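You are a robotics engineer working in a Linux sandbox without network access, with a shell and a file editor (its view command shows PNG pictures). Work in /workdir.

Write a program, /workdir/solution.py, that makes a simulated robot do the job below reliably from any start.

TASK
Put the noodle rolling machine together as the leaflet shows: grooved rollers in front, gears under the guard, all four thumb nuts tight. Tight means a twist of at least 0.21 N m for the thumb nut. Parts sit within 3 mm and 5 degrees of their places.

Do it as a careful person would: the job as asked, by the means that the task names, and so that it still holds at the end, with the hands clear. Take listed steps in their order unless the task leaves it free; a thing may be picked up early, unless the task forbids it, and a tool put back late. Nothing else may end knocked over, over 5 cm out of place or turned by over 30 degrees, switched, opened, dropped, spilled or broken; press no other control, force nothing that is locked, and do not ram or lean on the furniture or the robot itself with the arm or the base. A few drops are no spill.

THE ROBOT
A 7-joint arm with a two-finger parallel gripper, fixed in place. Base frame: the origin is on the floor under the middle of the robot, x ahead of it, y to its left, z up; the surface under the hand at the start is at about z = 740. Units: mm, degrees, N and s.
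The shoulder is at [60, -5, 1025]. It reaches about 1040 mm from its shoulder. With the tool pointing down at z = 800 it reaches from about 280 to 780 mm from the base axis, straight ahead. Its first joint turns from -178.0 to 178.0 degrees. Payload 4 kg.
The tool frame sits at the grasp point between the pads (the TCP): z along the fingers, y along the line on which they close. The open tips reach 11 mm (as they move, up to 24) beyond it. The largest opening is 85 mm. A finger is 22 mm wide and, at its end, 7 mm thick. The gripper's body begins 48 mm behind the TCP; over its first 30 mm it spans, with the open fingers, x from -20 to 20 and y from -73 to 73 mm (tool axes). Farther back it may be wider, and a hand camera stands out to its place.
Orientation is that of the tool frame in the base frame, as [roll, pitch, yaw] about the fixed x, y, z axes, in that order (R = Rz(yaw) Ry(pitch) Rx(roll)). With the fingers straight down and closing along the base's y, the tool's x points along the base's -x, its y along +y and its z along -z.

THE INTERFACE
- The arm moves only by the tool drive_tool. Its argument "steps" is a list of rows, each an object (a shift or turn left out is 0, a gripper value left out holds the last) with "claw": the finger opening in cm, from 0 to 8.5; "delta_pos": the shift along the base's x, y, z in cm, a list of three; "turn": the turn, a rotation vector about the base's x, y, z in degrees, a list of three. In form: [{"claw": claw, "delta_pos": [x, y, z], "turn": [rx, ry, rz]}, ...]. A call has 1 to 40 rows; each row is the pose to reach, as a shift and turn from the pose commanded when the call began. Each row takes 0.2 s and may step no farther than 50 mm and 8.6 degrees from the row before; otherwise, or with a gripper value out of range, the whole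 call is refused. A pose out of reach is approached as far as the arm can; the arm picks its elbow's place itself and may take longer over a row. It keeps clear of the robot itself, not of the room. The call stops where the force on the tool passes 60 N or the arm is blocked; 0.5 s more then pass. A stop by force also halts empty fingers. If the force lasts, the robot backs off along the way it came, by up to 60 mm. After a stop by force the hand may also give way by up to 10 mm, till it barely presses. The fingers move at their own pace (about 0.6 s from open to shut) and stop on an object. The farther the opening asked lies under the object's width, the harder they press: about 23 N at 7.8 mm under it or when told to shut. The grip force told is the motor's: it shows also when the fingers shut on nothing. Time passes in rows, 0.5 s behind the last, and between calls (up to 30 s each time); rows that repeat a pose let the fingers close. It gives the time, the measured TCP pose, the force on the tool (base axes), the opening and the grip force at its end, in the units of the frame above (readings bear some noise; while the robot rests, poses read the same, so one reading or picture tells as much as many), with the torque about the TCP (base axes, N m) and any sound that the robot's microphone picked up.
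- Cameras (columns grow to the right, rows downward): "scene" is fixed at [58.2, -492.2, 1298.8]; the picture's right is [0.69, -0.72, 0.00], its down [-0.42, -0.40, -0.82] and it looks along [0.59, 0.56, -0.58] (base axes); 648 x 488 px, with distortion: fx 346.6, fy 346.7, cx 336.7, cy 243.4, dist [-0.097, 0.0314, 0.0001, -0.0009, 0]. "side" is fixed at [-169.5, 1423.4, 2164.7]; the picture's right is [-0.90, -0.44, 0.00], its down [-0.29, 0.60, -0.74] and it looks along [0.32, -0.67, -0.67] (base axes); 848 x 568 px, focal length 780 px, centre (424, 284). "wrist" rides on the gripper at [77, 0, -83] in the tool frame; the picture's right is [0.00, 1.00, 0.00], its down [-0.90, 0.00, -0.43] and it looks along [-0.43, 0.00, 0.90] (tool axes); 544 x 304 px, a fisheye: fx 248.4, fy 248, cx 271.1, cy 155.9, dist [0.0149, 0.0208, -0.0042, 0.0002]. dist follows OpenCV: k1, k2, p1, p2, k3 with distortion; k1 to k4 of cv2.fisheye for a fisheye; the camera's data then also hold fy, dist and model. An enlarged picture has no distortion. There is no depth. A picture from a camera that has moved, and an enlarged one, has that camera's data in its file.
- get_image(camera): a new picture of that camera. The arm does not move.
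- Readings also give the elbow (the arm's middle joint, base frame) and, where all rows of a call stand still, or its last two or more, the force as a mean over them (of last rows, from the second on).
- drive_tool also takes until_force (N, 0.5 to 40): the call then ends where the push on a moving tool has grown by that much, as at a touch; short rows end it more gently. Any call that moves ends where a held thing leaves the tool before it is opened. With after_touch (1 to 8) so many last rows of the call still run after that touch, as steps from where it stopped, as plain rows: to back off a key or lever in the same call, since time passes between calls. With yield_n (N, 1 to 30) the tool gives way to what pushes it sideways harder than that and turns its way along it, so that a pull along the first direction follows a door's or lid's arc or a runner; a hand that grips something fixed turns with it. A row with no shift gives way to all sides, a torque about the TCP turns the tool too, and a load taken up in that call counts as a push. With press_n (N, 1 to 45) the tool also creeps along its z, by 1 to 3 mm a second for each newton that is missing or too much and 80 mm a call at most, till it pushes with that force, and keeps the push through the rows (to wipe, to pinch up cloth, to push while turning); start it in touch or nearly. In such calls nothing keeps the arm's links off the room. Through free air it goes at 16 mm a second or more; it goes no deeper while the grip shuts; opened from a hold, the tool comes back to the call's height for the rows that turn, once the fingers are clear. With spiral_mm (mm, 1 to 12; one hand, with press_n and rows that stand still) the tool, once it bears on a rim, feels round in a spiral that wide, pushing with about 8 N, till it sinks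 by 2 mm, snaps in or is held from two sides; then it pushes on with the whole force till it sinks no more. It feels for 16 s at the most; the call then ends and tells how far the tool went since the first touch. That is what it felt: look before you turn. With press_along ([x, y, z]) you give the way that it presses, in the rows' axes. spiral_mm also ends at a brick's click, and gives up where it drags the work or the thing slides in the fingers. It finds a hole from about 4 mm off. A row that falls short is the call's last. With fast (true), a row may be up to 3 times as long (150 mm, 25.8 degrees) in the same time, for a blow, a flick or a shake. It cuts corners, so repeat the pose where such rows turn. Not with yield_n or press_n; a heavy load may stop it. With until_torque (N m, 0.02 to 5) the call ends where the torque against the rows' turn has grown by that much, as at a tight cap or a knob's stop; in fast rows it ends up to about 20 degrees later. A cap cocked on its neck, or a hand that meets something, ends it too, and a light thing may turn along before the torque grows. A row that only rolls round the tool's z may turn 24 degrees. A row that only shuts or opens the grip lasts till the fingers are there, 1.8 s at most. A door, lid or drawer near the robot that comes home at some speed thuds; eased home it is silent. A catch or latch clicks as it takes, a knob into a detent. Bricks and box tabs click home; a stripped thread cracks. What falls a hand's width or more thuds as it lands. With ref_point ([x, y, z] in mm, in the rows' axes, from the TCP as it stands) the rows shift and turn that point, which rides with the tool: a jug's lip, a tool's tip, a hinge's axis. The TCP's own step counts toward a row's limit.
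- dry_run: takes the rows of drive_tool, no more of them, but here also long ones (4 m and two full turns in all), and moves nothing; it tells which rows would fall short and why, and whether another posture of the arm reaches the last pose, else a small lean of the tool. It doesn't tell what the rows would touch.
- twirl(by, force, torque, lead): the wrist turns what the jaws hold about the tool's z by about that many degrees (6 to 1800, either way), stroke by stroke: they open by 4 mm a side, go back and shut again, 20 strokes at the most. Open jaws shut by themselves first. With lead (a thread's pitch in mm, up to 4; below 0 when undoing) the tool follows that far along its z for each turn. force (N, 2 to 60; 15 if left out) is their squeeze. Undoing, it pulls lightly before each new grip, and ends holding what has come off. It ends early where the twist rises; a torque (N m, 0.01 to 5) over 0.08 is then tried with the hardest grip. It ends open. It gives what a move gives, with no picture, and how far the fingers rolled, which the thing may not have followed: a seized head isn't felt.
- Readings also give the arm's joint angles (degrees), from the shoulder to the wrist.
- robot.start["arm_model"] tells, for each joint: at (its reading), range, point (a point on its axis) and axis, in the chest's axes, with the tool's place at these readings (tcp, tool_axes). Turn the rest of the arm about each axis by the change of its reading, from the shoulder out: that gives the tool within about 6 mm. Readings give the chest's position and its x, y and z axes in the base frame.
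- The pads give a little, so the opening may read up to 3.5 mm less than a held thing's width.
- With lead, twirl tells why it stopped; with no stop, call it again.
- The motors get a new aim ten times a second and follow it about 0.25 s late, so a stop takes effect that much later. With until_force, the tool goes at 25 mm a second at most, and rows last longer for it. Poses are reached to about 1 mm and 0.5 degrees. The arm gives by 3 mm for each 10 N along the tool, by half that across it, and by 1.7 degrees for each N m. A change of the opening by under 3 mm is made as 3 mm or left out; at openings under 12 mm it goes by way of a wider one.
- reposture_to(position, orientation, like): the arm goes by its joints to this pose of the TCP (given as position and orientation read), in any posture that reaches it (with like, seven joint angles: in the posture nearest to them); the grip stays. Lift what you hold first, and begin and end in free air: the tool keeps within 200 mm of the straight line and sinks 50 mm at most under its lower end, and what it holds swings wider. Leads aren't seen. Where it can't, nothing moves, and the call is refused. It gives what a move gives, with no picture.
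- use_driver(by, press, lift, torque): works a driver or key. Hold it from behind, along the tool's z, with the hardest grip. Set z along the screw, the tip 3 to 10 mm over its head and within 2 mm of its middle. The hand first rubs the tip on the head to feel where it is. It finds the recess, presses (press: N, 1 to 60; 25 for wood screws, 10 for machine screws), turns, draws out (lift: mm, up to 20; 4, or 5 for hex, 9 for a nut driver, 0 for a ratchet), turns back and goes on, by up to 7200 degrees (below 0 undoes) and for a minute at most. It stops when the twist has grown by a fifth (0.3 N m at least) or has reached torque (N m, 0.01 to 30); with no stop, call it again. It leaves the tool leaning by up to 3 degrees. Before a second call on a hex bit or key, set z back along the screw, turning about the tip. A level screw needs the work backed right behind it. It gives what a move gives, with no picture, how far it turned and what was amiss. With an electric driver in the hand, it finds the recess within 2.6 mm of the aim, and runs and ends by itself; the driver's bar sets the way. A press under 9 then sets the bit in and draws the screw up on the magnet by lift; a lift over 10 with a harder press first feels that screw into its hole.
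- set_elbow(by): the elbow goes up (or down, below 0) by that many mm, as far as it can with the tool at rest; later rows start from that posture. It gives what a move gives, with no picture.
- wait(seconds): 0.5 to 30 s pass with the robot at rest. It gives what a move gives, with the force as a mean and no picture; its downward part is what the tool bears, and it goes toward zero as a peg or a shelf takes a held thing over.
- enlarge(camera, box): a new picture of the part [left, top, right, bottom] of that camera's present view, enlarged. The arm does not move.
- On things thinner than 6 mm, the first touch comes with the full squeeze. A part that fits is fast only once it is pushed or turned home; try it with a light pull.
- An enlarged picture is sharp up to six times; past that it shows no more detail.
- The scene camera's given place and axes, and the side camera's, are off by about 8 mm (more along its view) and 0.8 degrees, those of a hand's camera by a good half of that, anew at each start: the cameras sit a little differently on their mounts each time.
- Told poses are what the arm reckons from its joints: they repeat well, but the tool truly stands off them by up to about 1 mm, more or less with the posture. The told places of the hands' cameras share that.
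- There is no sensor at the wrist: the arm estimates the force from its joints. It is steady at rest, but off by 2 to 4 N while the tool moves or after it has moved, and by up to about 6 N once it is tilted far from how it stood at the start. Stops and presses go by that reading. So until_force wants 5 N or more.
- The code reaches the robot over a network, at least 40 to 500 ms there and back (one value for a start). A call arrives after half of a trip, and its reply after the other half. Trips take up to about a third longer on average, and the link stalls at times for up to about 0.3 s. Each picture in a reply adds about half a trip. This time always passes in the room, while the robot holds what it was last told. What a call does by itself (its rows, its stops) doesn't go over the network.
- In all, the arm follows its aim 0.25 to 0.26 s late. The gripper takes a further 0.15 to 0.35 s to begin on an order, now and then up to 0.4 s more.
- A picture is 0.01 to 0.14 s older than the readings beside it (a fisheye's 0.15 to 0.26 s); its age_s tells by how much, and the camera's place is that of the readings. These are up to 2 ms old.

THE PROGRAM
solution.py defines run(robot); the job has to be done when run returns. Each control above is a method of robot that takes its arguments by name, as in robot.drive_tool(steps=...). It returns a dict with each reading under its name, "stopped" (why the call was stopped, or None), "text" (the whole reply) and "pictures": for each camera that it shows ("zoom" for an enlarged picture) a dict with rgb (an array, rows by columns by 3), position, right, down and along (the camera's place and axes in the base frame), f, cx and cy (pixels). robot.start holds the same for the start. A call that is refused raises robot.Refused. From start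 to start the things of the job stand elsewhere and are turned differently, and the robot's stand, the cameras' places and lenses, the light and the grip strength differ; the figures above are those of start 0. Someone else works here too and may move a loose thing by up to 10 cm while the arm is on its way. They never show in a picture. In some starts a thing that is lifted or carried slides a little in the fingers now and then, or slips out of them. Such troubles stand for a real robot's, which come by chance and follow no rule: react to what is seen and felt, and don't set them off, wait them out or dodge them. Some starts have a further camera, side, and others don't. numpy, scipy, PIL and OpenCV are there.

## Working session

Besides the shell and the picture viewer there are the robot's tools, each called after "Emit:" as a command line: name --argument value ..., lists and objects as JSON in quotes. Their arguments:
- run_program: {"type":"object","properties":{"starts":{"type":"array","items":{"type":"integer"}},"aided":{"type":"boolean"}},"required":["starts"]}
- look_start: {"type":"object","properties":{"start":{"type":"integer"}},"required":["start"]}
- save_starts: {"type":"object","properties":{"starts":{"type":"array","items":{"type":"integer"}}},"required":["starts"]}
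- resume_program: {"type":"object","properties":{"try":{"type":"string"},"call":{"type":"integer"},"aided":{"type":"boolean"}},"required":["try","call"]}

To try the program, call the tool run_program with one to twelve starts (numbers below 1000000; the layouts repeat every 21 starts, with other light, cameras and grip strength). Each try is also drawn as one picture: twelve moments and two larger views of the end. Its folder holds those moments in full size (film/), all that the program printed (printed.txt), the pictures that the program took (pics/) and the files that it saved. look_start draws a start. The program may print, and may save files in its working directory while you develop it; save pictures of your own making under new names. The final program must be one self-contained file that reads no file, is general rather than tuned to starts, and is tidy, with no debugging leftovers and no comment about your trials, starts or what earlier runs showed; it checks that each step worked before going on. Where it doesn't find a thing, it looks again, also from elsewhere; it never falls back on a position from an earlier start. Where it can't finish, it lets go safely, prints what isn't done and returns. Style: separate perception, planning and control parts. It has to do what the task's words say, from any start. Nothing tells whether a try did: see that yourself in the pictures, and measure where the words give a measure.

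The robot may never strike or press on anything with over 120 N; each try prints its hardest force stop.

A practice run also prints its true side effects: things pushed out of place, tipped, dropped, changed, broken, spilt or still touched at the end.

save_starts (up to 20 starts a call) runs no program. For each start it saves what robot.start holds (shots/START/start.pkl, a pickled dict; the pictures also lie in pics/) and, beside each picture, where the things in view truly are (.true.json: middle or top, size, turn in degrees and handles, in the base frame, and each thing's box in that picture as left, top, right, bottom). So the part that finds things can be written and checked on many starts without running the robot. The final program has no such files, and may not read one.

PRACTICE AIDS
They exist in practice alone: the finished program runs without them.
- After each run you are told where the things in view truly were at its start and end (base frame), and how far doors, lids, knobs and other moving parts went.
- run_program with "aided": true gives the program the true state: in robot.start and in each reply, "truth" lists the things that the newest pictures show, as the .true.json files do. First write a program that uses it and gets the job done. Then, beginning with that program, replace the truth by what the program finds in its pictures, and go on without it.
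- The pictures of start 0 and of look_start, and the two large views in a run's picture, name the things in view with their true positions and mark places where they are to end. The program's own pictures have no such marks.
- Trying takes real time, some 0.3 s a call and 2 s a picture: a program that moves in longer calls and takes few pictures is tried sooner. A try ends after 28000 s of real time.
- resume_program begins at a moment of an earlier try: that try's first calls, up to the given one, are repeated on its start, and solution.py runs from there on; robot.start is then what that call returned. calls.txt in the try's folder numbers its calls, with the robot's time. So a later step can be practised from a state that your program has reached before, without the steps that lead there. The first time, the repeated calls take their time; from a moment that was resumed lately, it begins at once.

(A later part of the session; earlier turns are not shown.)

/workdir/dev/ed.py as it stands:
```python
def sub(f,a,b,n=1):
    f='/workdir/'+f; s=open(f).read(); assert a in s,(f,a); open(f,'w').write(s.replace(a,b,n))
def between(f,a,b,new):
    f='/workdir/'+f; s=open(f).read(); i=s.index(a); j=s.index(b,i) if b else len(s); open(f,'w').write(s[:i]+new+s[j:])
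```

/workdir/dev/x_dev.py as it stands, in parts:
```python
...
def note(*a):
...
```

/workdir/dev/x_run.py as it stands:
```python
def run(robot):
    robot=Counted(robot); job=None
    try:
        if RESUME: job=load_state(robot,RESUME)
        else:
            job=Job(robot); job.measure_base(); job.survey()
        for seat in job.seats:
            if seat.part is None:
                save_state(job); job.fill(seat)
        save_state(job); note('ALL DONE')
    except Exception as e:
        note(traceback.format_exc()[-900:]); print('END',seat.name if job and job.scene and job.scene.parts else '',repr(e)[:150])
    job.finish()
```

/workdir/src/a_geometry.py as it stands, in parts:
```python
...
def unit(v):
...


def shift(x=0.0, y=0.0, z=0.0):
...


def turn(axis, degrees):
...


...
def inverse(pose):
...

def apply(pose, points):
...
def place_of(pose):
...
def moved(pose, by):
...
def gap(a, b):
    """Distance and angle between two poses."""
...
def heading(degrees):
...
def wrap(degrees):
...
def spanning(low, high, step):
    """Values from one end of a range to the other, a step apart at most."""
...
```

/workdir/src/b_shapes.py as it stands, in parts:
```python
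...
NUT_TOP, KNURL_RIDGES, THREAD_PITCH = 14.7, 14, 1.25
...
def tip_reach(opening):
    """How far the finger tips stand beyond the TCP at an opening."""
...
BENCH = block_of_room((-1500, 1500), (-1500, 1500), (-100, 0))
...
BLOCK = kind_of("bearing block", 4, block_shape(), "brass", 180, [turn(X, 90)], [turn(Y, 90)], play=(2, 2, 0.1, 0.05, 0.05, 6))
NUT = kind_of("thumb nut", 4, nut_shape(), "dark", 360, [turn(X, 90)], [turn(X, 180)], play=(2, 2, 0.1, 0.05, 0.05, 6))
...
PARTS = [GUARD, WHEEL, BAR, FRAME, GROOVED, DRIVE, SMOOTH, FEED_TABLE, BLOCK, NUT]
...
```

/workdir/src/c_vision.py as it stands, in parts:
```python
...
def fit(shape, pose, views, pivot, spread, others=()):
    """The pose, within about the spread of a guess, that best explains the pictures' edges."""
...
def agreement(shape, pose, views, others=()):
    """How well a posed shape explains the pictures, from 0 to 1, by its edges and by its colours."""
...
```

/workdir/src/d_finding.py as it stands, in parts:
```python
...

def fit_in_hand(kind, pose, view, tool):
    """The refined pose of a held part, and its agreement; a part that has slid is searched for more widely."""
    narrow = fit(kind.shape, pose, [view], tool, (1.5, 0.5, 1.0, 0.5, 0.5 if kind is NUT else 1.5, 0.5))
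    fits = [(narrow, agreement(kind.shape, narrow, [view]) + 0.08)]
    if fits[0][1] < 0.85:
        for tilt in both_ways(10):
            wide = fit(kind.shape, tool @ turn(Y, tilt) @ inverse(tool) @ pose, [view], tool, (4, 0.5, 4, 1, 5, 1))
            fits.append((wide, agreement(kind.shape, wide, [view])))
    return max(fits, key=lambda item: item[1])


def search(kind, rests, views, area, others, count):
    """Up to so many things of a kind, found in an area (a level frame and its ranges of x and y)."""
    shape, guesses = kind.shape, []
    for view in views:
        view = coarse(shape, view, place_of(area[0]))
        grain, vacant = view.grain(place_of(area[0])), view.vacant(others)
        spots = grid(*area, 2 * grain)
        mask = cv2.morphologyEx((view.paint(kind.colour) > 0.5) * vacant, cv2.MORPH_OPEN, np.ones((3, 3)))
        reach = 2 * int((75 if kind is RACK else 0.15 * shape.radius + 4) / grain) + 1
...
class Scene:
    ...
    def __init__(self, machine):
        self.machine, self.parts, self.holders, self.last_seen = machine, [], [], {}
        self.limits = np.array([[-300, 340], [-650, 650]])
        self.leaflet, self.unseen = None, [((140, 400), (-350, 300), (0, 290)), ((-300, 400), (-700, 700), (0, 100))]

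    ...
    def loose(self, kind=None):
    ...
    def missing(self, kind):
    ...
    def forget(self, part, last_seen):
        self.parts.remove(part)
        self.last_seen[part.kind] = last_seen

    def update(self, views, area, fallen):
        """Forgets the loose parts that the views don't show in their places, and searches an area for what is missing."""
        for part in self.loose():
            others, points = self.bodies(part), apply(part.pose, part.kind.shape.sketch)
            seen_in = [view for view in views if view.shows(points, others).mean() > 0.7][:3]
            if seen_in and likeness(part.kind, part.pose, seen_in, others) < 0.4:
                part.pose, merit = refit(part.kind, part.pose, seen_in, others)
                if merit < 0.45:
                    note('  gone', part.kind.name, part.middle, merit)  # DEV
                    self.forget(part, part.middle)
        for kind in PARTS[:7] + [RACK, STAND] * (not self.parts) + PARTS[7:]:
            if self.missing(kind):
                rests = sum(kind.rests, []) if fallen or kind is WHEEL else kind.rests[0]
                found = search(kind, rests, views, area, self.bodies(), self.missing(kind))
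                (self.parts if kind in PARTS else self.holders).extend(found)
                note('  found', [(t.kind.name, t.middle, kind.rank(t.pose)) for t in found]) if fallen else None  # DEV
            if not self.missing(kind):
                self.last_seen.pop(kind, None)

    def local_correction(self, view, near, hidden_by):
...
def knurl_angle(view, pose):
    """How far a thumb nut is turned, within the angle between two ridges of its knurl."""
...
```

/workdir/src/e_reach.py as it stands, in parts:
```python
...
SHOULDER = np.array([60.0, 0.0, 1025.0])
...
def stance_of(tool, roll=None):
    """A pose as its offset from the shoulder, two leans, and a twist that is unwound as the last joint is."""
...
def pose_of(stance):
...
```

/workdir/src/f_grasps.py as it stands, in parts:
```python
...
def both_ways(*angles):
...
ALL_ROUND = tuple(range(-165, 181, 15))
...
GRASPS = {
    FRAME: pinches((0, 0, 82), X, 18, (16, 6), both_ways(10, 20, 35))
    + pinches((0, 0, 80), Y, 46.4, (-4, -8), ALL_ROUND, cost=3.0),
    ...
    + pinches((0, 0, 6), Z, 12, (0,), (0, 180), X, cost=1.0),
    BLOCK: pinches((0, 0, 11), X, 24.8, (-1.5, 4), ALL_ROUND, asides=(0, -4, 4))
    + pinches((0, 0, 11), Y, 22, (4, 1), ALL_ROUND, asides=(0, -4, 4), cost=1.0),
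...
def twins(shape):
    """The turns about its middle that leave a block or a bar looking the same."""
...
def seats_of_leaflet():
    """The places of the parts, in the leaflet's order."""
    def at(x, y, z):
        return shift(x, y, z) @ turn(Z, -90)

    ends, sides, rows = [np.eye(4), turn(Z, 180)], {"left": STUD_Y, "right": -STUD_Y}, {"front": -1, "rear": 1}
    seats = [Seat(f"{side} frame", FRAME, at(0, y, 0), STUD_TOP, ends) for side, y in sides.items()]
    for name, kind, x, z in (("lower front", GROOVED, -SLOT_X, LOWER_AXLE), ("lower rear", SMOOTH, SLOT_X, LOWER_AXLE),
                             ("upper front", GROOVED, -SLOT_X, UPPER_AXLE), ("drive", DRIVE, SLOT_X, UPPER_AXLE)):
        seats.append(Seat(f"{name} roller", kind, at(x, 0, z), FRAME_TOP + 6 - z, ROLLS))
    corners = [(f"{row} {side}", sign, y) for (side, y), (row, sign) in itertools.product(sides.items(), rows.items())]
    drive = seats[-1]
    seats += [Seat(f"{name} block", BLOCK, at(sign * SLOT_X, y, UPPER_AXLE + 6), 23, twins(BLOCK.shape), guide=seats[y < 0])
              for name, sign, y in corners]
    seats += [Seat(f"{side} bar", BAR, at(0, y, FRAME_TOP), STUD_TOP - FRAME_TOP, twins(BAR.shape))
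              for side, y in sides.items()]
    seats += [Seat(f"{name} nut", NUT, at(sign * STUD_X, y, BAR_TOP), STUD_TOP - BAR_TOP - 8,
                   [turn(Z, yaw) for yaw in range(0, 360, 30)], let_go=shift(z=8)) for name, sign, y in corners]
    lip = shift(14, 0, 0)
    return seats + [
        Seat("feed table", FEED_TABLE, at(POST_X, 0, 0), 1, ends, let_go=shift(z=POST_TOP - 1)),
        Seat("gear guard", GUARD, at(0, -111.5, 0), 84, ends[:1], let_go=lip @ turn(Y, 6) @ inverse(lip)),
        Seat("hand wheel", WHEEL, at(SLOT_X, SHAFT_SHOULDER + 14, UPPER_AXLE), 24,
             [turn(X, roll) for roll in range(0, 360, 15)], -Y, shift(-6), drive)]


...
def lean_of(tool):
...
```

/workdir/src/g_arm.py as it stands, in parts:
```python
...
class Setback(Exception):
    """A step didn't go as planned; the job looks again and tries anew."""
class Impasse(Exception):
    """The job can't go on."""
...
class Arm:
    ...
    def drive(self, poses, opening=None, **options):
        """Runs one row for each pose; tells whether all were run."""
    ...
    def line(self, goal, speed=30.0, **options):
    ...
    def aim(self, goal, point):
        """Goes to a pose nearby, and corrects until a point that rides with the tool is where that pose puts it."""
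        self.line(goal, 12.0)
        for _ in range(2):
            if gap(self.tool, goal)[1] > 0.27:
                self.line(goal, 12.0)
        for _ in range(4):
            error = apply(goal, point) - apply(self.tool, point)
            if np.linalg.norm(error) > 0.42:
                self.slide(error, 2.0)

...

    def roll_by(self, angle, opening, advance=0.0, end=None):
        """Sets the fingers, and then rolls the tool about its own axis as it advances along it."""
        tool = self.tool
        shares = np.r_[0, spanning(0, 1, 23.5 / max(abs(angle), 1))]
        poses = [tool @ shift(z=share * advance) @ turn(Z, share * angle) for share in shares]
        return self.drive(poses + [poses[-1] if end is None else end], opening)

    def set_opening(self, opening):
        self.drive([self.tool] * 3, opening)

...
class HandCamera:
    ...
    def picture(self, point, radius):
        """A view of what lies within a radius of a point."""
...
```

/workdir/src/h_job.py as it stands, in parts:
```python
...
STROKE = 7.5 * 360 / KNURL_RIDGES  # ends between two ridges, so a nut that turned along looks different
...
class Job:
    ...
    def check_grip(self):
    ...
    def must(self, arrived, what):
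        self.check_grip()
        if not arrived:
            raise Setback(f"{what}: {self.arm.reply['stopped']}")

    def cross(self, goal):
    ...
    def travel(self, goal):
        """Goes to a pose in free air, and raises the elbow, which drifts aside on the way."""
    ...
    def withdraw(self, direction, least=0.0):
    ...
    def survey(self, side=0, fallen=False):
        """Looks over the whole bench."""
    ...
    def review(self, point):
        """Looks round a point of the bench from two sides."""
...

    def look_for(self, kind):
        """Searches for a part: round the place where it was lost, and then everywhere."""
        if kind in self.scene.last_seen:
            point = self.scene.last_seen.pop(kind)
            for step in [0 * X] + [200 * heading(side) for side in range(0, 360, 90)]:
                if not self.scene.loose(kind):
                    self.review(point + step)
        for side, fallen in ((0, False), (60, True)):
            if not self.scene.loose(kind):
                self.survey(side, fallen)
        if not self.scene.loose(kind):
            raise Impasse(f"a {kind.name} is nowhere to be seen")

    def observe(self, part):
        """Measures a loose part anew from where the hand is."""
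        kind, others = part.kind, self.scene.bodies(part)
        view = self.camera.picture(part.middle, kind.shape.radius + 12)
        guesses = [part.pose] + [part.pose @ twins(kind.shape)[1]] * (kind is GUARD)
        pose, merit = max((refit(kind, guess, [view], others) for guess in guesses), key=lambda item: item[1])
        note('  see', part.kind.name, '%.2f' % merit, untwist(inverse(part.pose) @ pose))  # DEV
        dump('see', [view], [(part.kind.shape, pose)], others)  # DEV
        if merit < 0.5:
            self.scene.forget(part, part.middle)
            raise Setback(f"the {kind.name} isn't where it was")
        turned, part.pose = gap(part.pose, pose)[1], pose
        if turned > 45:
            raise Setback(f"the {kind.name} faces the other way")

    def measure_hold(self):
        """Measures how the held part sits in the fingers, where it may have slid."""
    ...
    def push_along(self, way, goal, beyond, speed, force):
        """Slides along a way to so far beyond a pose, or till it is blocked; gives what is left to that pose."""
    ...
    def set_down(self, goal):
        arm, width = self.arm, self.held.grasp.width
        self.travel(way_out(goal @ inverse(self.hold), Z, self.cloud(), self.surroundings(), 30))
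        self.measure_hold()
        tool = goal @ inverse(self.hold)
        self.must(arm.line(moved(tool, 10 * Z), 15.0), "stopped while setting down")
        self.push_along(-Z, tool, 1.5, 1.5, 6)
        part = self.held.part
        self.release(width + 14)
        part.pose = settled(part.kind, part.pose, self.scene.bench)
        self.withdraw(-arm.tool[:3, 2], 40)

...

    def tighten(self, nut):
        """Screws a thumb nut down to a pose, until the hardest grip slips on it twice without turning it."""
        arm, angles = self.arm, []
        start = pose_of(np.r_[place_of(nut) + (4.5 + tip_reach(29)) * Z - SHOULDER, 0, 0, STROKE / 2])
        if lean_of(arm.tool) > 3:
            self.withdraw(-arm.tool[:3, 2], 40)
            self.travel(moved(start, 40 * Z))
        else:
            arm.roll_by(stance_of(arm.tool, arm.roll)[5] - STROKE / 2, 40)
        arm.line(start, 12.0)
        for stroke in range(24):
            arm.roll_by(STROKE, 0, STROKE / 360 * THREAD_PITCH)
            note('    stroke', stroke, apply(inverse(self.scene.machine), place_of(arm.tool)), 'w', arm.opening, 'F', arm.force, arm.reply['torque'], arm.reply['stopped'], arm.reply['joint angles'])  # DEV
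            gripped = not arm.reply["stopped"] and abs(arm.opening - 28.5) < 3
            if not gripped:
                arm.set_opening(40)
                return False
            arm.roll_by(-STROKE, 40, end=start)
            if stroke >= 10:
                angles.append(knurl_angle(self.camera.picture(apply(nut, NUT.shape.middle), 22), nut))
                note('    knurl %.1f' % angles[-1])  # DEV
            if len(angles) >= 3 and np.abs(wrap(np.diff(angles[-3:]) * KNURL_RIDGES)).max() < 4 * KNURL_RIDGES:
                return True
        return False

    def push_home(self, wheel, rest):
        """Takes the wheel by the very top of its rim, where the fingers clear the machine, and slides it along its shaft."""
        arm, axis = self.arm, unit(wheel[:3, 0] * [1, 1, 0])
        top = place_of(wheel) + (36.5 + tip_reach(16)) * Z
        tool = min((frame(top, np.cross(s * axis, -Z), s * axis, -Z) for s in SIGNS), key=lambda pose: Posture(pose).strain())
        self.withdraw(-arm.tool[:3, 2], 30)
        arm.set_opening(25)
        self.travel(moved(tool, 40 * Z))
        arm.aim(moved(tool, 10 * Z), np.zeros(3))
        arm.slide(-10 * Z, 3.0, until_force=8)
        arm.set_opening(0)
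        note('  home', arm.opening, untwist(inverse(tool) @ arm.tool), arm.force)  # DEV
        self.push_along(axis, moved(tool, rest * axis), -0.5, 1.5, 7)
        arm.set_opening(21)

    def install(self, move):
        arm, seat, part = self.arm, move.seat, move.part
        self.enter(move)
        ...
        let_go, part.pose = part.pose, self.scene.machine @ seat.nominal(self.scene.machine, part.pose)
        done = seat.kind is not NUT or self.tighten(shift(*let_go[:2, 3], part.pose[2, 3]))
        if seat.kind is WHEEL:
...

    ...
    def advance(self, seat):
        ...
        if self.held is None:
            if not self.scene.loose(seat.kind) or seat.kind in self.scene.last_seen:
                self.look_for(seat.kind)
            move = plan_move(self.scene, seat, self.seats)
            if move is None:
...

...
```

```bash
cd /workdir; cat > dev/sumlog.py <<'EOF'
import sys,re,glob
# one line a move; 'odd' shows only the moves that stand out
odd='odd' in sys.argv
for pat in [a for a in sys.argv[1:] if a!='odd']:
  for f in sorted(glob.glob(f'/workdir/runs/{pat}*/log.txt')):
    print('==',f.split('/')[-2]); rows=[]
    num=lambda s:[float(x) for x in re.findall(r'-?\d+\.?\d*',s)]
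    for l in open(f):
        m=re.match(r'\[(\d+)\] (.*)',l)
        if not m: 
            if rows and ('Error' in l or 'Impasse' in l): rows[-1][0]+=' !!'+l.strip()[:120]; rows[-1][1]=True
            continue
        c,t=m[1],m[2].strip()
        if '<-' in t:
            p=num(t[t.index('['):t.index(']')]); w=re.search(r'w (\S+) (\S+) lean (\d+)',t)
            rows.append([f"{c} {t.split(' <-')[0]}{' BENCH '+t.split('<- ')[1].split(' [')[0] if 'bench' in t else ''} ({p[0]:.0f},{p[1]:.0f}) w{float(w[1]):.0f} l{w[3]}:",'bench' in t]); continue
        if not rows: rows.append(['',False])
        r=rows[-1]
        def vec(k): v=num(t[t.index('['):t.index(']')]); return v
        if t.startswith('see') or t.startswith('hold') or t.startswith('inspect'):
            k=t.split()[0]; mer=num(t[:t.index('[')])[-1]; v=vec(0); d=sum(x*x for x in v[:3])**.5; a=sum(x*x for x in v[3:])**.5
            bad=mer<0.6 or d>2 or (k=='hold' and a>2.5)
            r[0]+=f" {k[0]}{mer:.2f}/{d:.1f}"+(f"{[round(x,1) for x in v]}" if bad else ''); r[1]|=bad
        elif t.startswith('push'): v=num(t)[0]; r[0]+=f" p{v:.1f}"; r[1]|=v>2
        elif t.startswith('felt'): r[0]+=' felt'
        elif t.startswith('knurl'): r[0]+=f" k{num(t)[0]:.0f}"
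        elif t.startswith('closed'): r[0]+=f" c{num(t)[0]:.1f}"
        elif t.startswith('home'): r[0]+=f" home{num(t)[0]:.1f}"
        elif t.startswith(('SETBACK','SOUND','gone','review','survey','ALL','Trace','NOTE')) or (t.startswith('found') and t!='found []'):
            r[0]+=f" <{c} "+re.sub(r'array|\s(?=\s)|\.\d+','',t)[:110]+'>'; r[1]|=not t.endswith('missing []')
    for s,b in rows:
        if b or not odd: print(s[:900])
EOF
python dev/sumlog.py 023_start5 | cut -c1-330 | head -22; python dev/sumlog.py odd 023_start3 023_start9 023_start12 | grep -v 'left nut'| cut -c1-330; sed -n '/right frame <-/,/SETBACK/p' runs/023_start9/log.txt | cut -c1-150 | head -9; grep -E '^(7[0-9]|80) ' runs/023_start9/q.txt | cut -c1-200
```

```text
== 023_start5
 <42 survey: missing []>
42 left frame (459,-414) w18 l0: s0.96/0.6 c17.9 h1.01/0.5 p97.0 felt p-0.4 i0.95/0.9
67 right frame (680,-291) w18 l0: s0.84/1.1 c17.9 h1.02/0.5 p0.0 i0.83/0.4
86 lower front roller (645,110) w32 l0: s0.75/0.5 c31.5 h0.98/0.5 p0.5 i0.88/0.1
107 lower rear roller (731,21) w32 l0: s0.88/0.4 c31.5 h0.96/0.6 p1.4 i0.94/0.6
129 upper front roller (689,65) w32 l0: s0.82/0.5 c31.5 h0.99/0.5 p-0.0 i0.83/1.2
148 drive roller (785,-14) w32 l12: s0.77/0.8 c31.5 h1.01/0.6 p1.1 i0.92/0.7
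165 front left block (365,-341) w25 l0: s0.95/1.6 c25.1 h1.07/0.8 p2.6 felt p2.4 i0.88/1.6
189 rear left block (486,-90) w25 l0: s0.98/0.8 c25.1 <196 SETBACK the bearing block slipped out of the fingers>
197 rear left block (393,-652) w25 l15: s0.86/1.0 c25.1 <205 SOUND ['heard: thud']> <205 SETBACK the bearing block slipped out of the fingers>
206 rear left block BENCH bearing block (436,-304) w22 l0: s0.96/1.2 c22.0 h1.05/1.1 p1.0
220 rear left block (420,-393) w25 l0: s0.98/0.8 c25.1 h1.07/0.9 p2.4 i0.99/0.3 <260 survey: missing []>
260 front right block (485,-90) w25 l0: s0.96/1.3 c25.1 h1.07/0.4 p1.5 i0.90/1.3
280 rear right block (319,-669) w25 l15: s0.92/1.1 c25.1 h1.02/2.3[1.0, -0.2, -2.0, -0.2, -0.1, -0.2] p3.2 felt p3.1 felt p2.8 felt <299 SETBACK the rear right block doesn't go in: None> h1.04/0.9 p3.5 felt p3.5 felt p3.5 felt <313 SETBACK the rear right block doesn't go in: None> h1.06/0.9 p2.1
321 rear right block (320,-671) w25 l15: s0.91/0.5 c25.5 h1.00/1.6 p2.4 i0.85/1.1
339 left bar (290,-309) w18 l0: s0.99/0.7 c17.9 h1.06/0.7 p6.5 felt p-0.5 i0.96/1.1
358 right bar (414,-170) w18 l0: s0.88/0.6 c17.9 h1.04/0.6 p0.2 i0.94/1.2
378 front left nut (168,-519) w29 l0: s0.85/0.9 c28.9 h0.97/0.7 p0.4 i0.57/2.6[-2.6, -0.3, 0.1, -0.0, 0.0, 1.5] <414 SETBACK the front left nut isn't seen in its place>
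415 front left nut (297,-464) w29 l0: s0.80/1.1 c28.9 h1.00/0.5 p11.8 felt p11.3 felt p11.3 felt <435 SETBACK the front left nut doesn't go in: None> h0.98/0.4 p10.9 felt p10.6 felt p10.3 felt <449 SETBACK the front left nut doesn't go in: None> h1.02/0.2 p0.4
457 front left nut (298,-465) w29 l0: s0.82/0.4 c28.9 h0.99/0.9 p11.1 felt p10.8 felt p10.6 felt <482 SETBACK the front left nut doesn't go in: None> h1.01/0.2 p10.2 felt p9.9 felt p9.8 felt <497 SETBACK the front left nut doesn't go in: None> h1.03/0.1 p0.6
505 front left nut (299,-465) w29 l0: s0.88/0.6 c28.5 h0.97/0.6 p9.4 felt p9.3 felt p9.2 felt <527 SETBACK the front left nut doesn't go in: None> h0.97/1.1 p9.5 felt p9.3 felt p9.2 felt <543 SETBACK the front left nut doesn't go in: None> h1.02/0.3 p0.5 <551 Traceback (most recent call last):> !!raise Impasse(f"the {seat.name} 
== 023_start3
42 left frame (516,-99) w18 l0: s0.94/0.8 c18.1 h0.98/0.4 p98.2 felt p-0.3 i0.88/1.3
64 right frame (700,-150) w18 l0: s0.95/0.2 c18.1 h1.00/0.2 p97.9 felt p-0.2 i0.89/0.4
183 rear left block (513,-279) w25 l0: s0.93/0.7 c25.2 h1.06/0.5 p2.1 i0.99/0.8
200 front right block (381,-33) w25 l0: s0.95/0.7 c25.2 h1.06/0.6 p2.3 i0.88/0.8
221 rear right block (780,-236) w25 l15: s0.88/0.1 c25.2 h0.98/1.8 p2.1 i0.93/0.4
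242 left bar (348,-249) w18 l0: s0.97/1.2 c18.1 h1.05/0.4 p6.9 felt p-0.1 i0.95/1.1
== 023_start9
40 left frame (653,241) w18 l0: s0.96/0.5 c17.9 h0.93/6.9[0.1, 0.1, 6.8, 0.0, -1.1, 0.0] p97.6 felt p-0.5 i0.96/0.5
63 right frame (685,190) w18 l0: s0.96/0.3 c17.9 h0.48/12.5[1.3, 0.4, 12.4, 0.8, 1.6, 0.3] p103.8 felt p24.0 felt p7.0 felt <86 SETBACK the right frame doesn't go in: None> h0.90/8.2[4.4, 0.1, 6.9, 0.9, -1.0, -0.2] p-0.4 i0.94/1.0
224 rear right block (796,75) w25 l15: s0.76/0.2 c25.2 h1.03/2.7[1.6, 0.3, -2.1, -0.2, -0.5, -0.3] p4.3 felt p4.4 felt p4.0 felt <248 SETBACK the rear right block doesn't go in: None> h0.99/1.5 p2.9 felt p3.0 felt p2.9 felt <266 SETBACK the rear right block doesn't go in: None> h1.07/2.6[-0.9, -0.0, 2.5, 0.1, -0.3, -0.2] p1.9
274 rear right block (797,75) w25 l15: s0.78/0.8 c25.2 h1.04/2.3[1.6, 0.2, -1.6, -0.4, -0.5, -0.2] p2.8 felt p2.9 felt p2.4 i0.85/1.7
== 023_start12
42 left frame (682,-139) w18 l0: s0.91/0.4 c18.1 h1.01/0.4 p97.7 felt p-0.4 i0.96/0.5
156 front left block (465,-284) w25 l0: s0.91/0.5 c25.2 h1.08/1.4 p2.5 i0.91/0.3
192 front right block BENCH bearing block (566,-10) w22 l0: s0.93/0.4 c21.8 h1.03/1.6 p1.5
206 front right block (585,-81) w25 l0: s0.92/1.0 c25.2 h1.05/0.5 p2.3 i0.84/1.0
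223 rear right block BENCH bearing block (415,4) w22 l15: s0.99/0.7 c21.8 h1.06/1.8 p1.1
236 rear right block (554,-142) w25 l0: s0.93/1.1 c25.2 h1.04/1.3 p2.4 i0.90/0.9
253 left bar (384,-106) w18 l0: s0.98/0.5 c18.1 h1.07/0.8 p7.1 felt p0.5 i0.94/1.0
[63] right frame <- side frame [684.97 190.08 786.94] seat w 18 32 lean 0 t 178.1
[66]   see side frame 0.96 [-0.21  0.17 -0.16  0.01 -0.02  0.03]
[68]   at grasp [ 0.31  0.07  0.39 -0.11  0.11  0.11] None
[69]   closed 17.9 26.6 [ 0.25 -0.15 -0.01 -0.11  0.11  0.01] [-0.9 -0.4  0.7]
[72]   hold 0.48 [ 1.31  0.37 12.39  0.83  1.61  0.28] width 17.9 F [ 1.5  0.8 -5.4]
[73]   machine [-0.42 -0.22 -0.16 -0.03  0.   -0.07]
[79]   aimed [ 0.18 -0.22  0.21 -1.43  0.15 -0.05]
[80]     push left 103.8 off [ -11.54    1.29 -103.46] F [ 0.1  1.9 -4.6] row 8: force
[81]     felt []
70 drive_tool t=195.4 [685.7, 189.3, 859.2] [179.9, 0.1, 47.8] q=[17.6, 56.7, 2.1, 49.4, -1.6, 74.0, 31.8] el=[396.9, 101.0, 1256.0] F=[1.2, 1.5, -6.7] w=17.9 
71 drive_tool t=200.4 [480.1, 298.6, 996.7] [179.7, 0.0, 44.9] q=[35.7, 30.2, 0.5, 75.0, 0.0, 74.8, 9.7] el=[234.9, 119.1, 1388.0] F=[1.5, 0.8, -5.4] w=17.9 
74 drive_tool t=203.9 [480.6, 298.8, 985.8] [179.3, 1.1, 45.5] q=[36.1, 31.4, 0.6, 75.0, 0.6, 74.6, 9.7] el=[239.8, 124.8, 1384.1] F=[3.2, 2.6, 0.1] w=17.9 
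75 drive_tool t=205.5 [481.0, 299.0, 985.6] [179.1, 1.3, 45.2] q=[36.3, 31.6, 0.7, 74.7, 0.7, 74.8, 9.3] el=[241.1, 125.9, 1383.0] F=[4.0, 4.6, 5.7] w=17.9 
76 drive_tool t=207.1 [480.9, 298.9, 985.5] [179.1, 0.9, 45.1] q=[36.3, 31.3, 0.7, 75.1, 0.8, 74.3, 9.2] el=[240.1, 125.1, 1383.9] F=[6.4, 6.7, 10.0] w=17.9 
77 drive_tool t=208.9 [480.6, 298.7, 985.5] [179.0, 0.5, 45.3] q=[36.3, 31.0, 0.6, 75.8, 0.8, 73.6, 9.3] el=[238.0, 124.0, 1386.0] F=[9.3, 9.4, 13.6] w=17.9 
78 drive_tool t=210.6 [478.3, 297.1, 983.6] [178.9, 0.2, 45.1] q=[36.2, 30.4, 0.6, 77.0, 0.8, 72.5, 9.2] el=[235.0, 122.0, 1388.0] F=[12.1, 11.6, 16.9] w=17.9 
79 drive_tool t=212.2 [477.3, 296.1, 982.0] [179.0, 0.2, 45.1] q=[36.2, 30.3, 0.6, 77.6, 0.8, 72.1, 9.1] el=[235.2, 120.9, 1388.0] F=[11.9, 12.4, 16.4] w=17.9 
80 drive_tool t=214.8 [473.0, 291.5, 960.1] [179.2, 1.9, 44.9] q=[36.0, 31.8, 0.5, 79.3, 0.8, 70.7, 9.1] el=[242.1, 126.1, 1381.9] F=[0.1, 1.9, -4.6] w=17.9 stopped in row 8: the force on the tool cha
```

```bash
cd /workdir/dev; python - <<'EOF'
from ed import *
between('src/g_arm.py','    def roll_by','    def set_opening','''    def spin(self, angle, opening, sink=0.0):
        """Sets the fingers, and then turns the upright tool clockwise as it sinks."""
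        tool = self.tool
        shares = np.r_[0, spanning(0, 1, 23.5 / max(abs(angle), 1)), 1]
        return self.drive([moved(turn(-Z, share * angle) @ moved(tool, -place_of(tool)), place_of(tool) - share * sink * Z)
                           for share in shares], opening)

''')
between('src/h_job.py','    def tighten','    def push_home','''    def tighten(self, nut):
        """Screws a thumb nut down to a pose, until the hardest grip slips on it twice without turning it."""
        arm, angles, lead = self.arm, [], STROKE / 360 * THREAD_PITCH
        start = pose_of(np.r_[place_of(nut) + (4.5 + tip_reach(29)) * Z - SHOULDER, 0, 0, STROKE / 2])
        if lean_of(arm.tool) > 3:
            self.withdraw(-arm.tool[:3, 2], 40)
            self.travel(moved(start, 40 * Z))
        else:
            arm.spin(stance_of(arm.tool, arm.roll)[5] - STROKE / 2, 40)
        for stroke in range(24):
            if stroke == 0 or max(gap(arm.tool, start)) > 1.2:
                arm.line(start, 12.0)
            turned = arm.spin(STROKE, 0, lead)
            note('    stroke', stroke, apply(inverse(self.scene.machine), place_of(arm.tool)), 'w', arm.opening, 'F', arm.force, arm.reply['torque'], arm.reply['stopped'], arm.reply['joint angles'])  # DEV
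            if not turned or abs(arm.opening - 28.5) > 3:
                arm.set_opening(40)
                return False
            arm.spin(-STROKE, 40, -lead)
            if stroke >= 10:
                angles.append(knurl_angle(self.camera.picture(apply(nut, NUT.shape.middle), 22), nut))
                note('    knurl %.1f' % angles[-1])  # DEV
            if len(angles) >= 3 and np.abs(wrap(np.diff(angles[-3:]) * KNURL_RIDGES)).max() < 4 * KNURL_RIDGES:
                return True
        return False

''')
sub('src/h_job.py',"done = seat.kind is not NUT or self.tighten(shift(*let_go[:2, 3], part.pose[2, 3]))","done = seat.kind is not NUT or any(self.tighten(shift(*let_go[:2, 3], part.pose[2, 3])) for _ in range(2))")
sub('src/f_grasps.py',"UPPER_AXLE + 6), 23, twins(BLOCK.shape), guide=seats[y < 0])\n              for name","UPPER_AXLE + 6), 17, twins(BLOCK.shape),\n                   let_go=shift(z=6), guide=seats[y < 0]) for name")
sub('src/f_grasps.py',"X, 24.8, (-1.5, 4), ALL_ROUND","X, 24.8, (4, 0), ALL_ROUND")
sub('src/f_grasps.py',"X, 18, (16, 6), both_ways","X, 18, (23, 16, 6), both_ways")
between('src/d_finding.py','def fit_in_hand','def search(kind','''def fit_in_hand(kind, pose, view, tool):
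    """The refined pose of a held part, and its agreement; a part that has slid is searched for more widely."""
    best = fit(kind.shape, pose, [view], tool, (1.5, 0.5, 1.0, 0.5, 0.5 if kind is NUT else 1.5, 0.5))
    merit = agreement(kind.shape, best, [view]) + 0.08
    down = unit(tool[:3, :3] @ (-Z @ tool[:3, :3] * [1, 0, 1]))
    for tilt, sunk in itertools.product(both_ways(10), (0, 8, 16, 24)):
        if merit < 0.85:
            guess = moved(tool @ turn(Y, tilt) @ inverse(tool) @ pose, sunk * down)
            wide = fit(kind.shape, guess, [view], tool, (4, 0.5, 4, 0.7, 5, 0.7))
            best, merit = max((best, merit), (wide, agreement(kind.shape, wide, [view])), key=lambda item: item[1])
    return best, merit


''')
between('src/h_job.py','    def look_for','    def observe','''    def look_for(self, kind):
        """Searches for a part round the place where one was lost, and everywhere if there is no other."""
        point = self.scene.last_seen.get(kind)
        if point is not None:
            for side in range(0, 360, 90):
                if not self.scene.loose(kind):
                    self.review(point + 200 * heading(side))
        for side, fallen in ((0, False), (60, True)):
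            if not self.scene.loose(kind):
                self.survey(side, fallen)
        if not self.scene.loose(kind):
            raise Impasse(f"a {kind.name} is nowhere to be seen")

''')
sub('src/h_job.py','''            if not self.scene.loose(seat.kind) or seat.kind in self.scene.last_seen:
                self.look_for(seat.kind)
''','''            while self.scene.unreviewed:
                self.review(self.scene.unreviewed.pop())
            self.look_for(seat.kind)
''')
sub('src/d_finding.py',"self.machine, self.parts, self.holders, self.last_seen = machine, [], [], {}","self.machine, self.parts, self.holders = machine, [], []\n        self.last_seen, self.unreviewed = {}, []")
sub('src/d_finding.py',"        self.last_seen[part.kind] = last_seen\n","        self.last_seen[part.kind] = last_seen\n        self.unreviewed.append(last_seen)\n")
sub('src/d_finding.py',"""            if not self.missing(kind):
                self.last_seen.pop(kind, None)
""","""        if not any(map(self.missing, PARTS)):
            self.unreviewed = []
""")
sub('src/g_arm.py',"""        self.line(goal, 12.0)
        for _ in range(2):""","""        if not self.line(goal, 12.0, until_force=8):
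            return
        for _ in range(2):""")
sub('src/h_job.py',"""        self.check_grip()
        self.hold = inverse(tool) @ pose
""","""        self.check_grip()
        self.hold = inverse(tool) @ pose
        return merit > 0.5
""")
sub('src/h_job.py',"""        self.measure_hold()
        goal = self.machine_near""","""        self.must(self.measure_hold(), f"the {seat.name} isn't seen well in the fingers")
        goal = self.machine_near""")
sub('src/h_job.py',"""raise Setback(f"{what}: {self.arm.reply['stopped']}")""","""raise Setback(what)""")
sub('src/h_job.py',"""        self.must(arm.line(moved(tool, 10 * Z), 15.0), "stopped while setting down")
        self.push_along(-Z, tool, 1.5, 1.5, 6)""","""        if arm.line(moved(tool, 10 * Z), 15.0, until_force=8):
            self.push_along(-Z, tool, 3.0, 1.5, 6)
        self.check_grip()""")
EOF
cd ..; dev/b.sh x_run.py
```

```text
2109 lines
```

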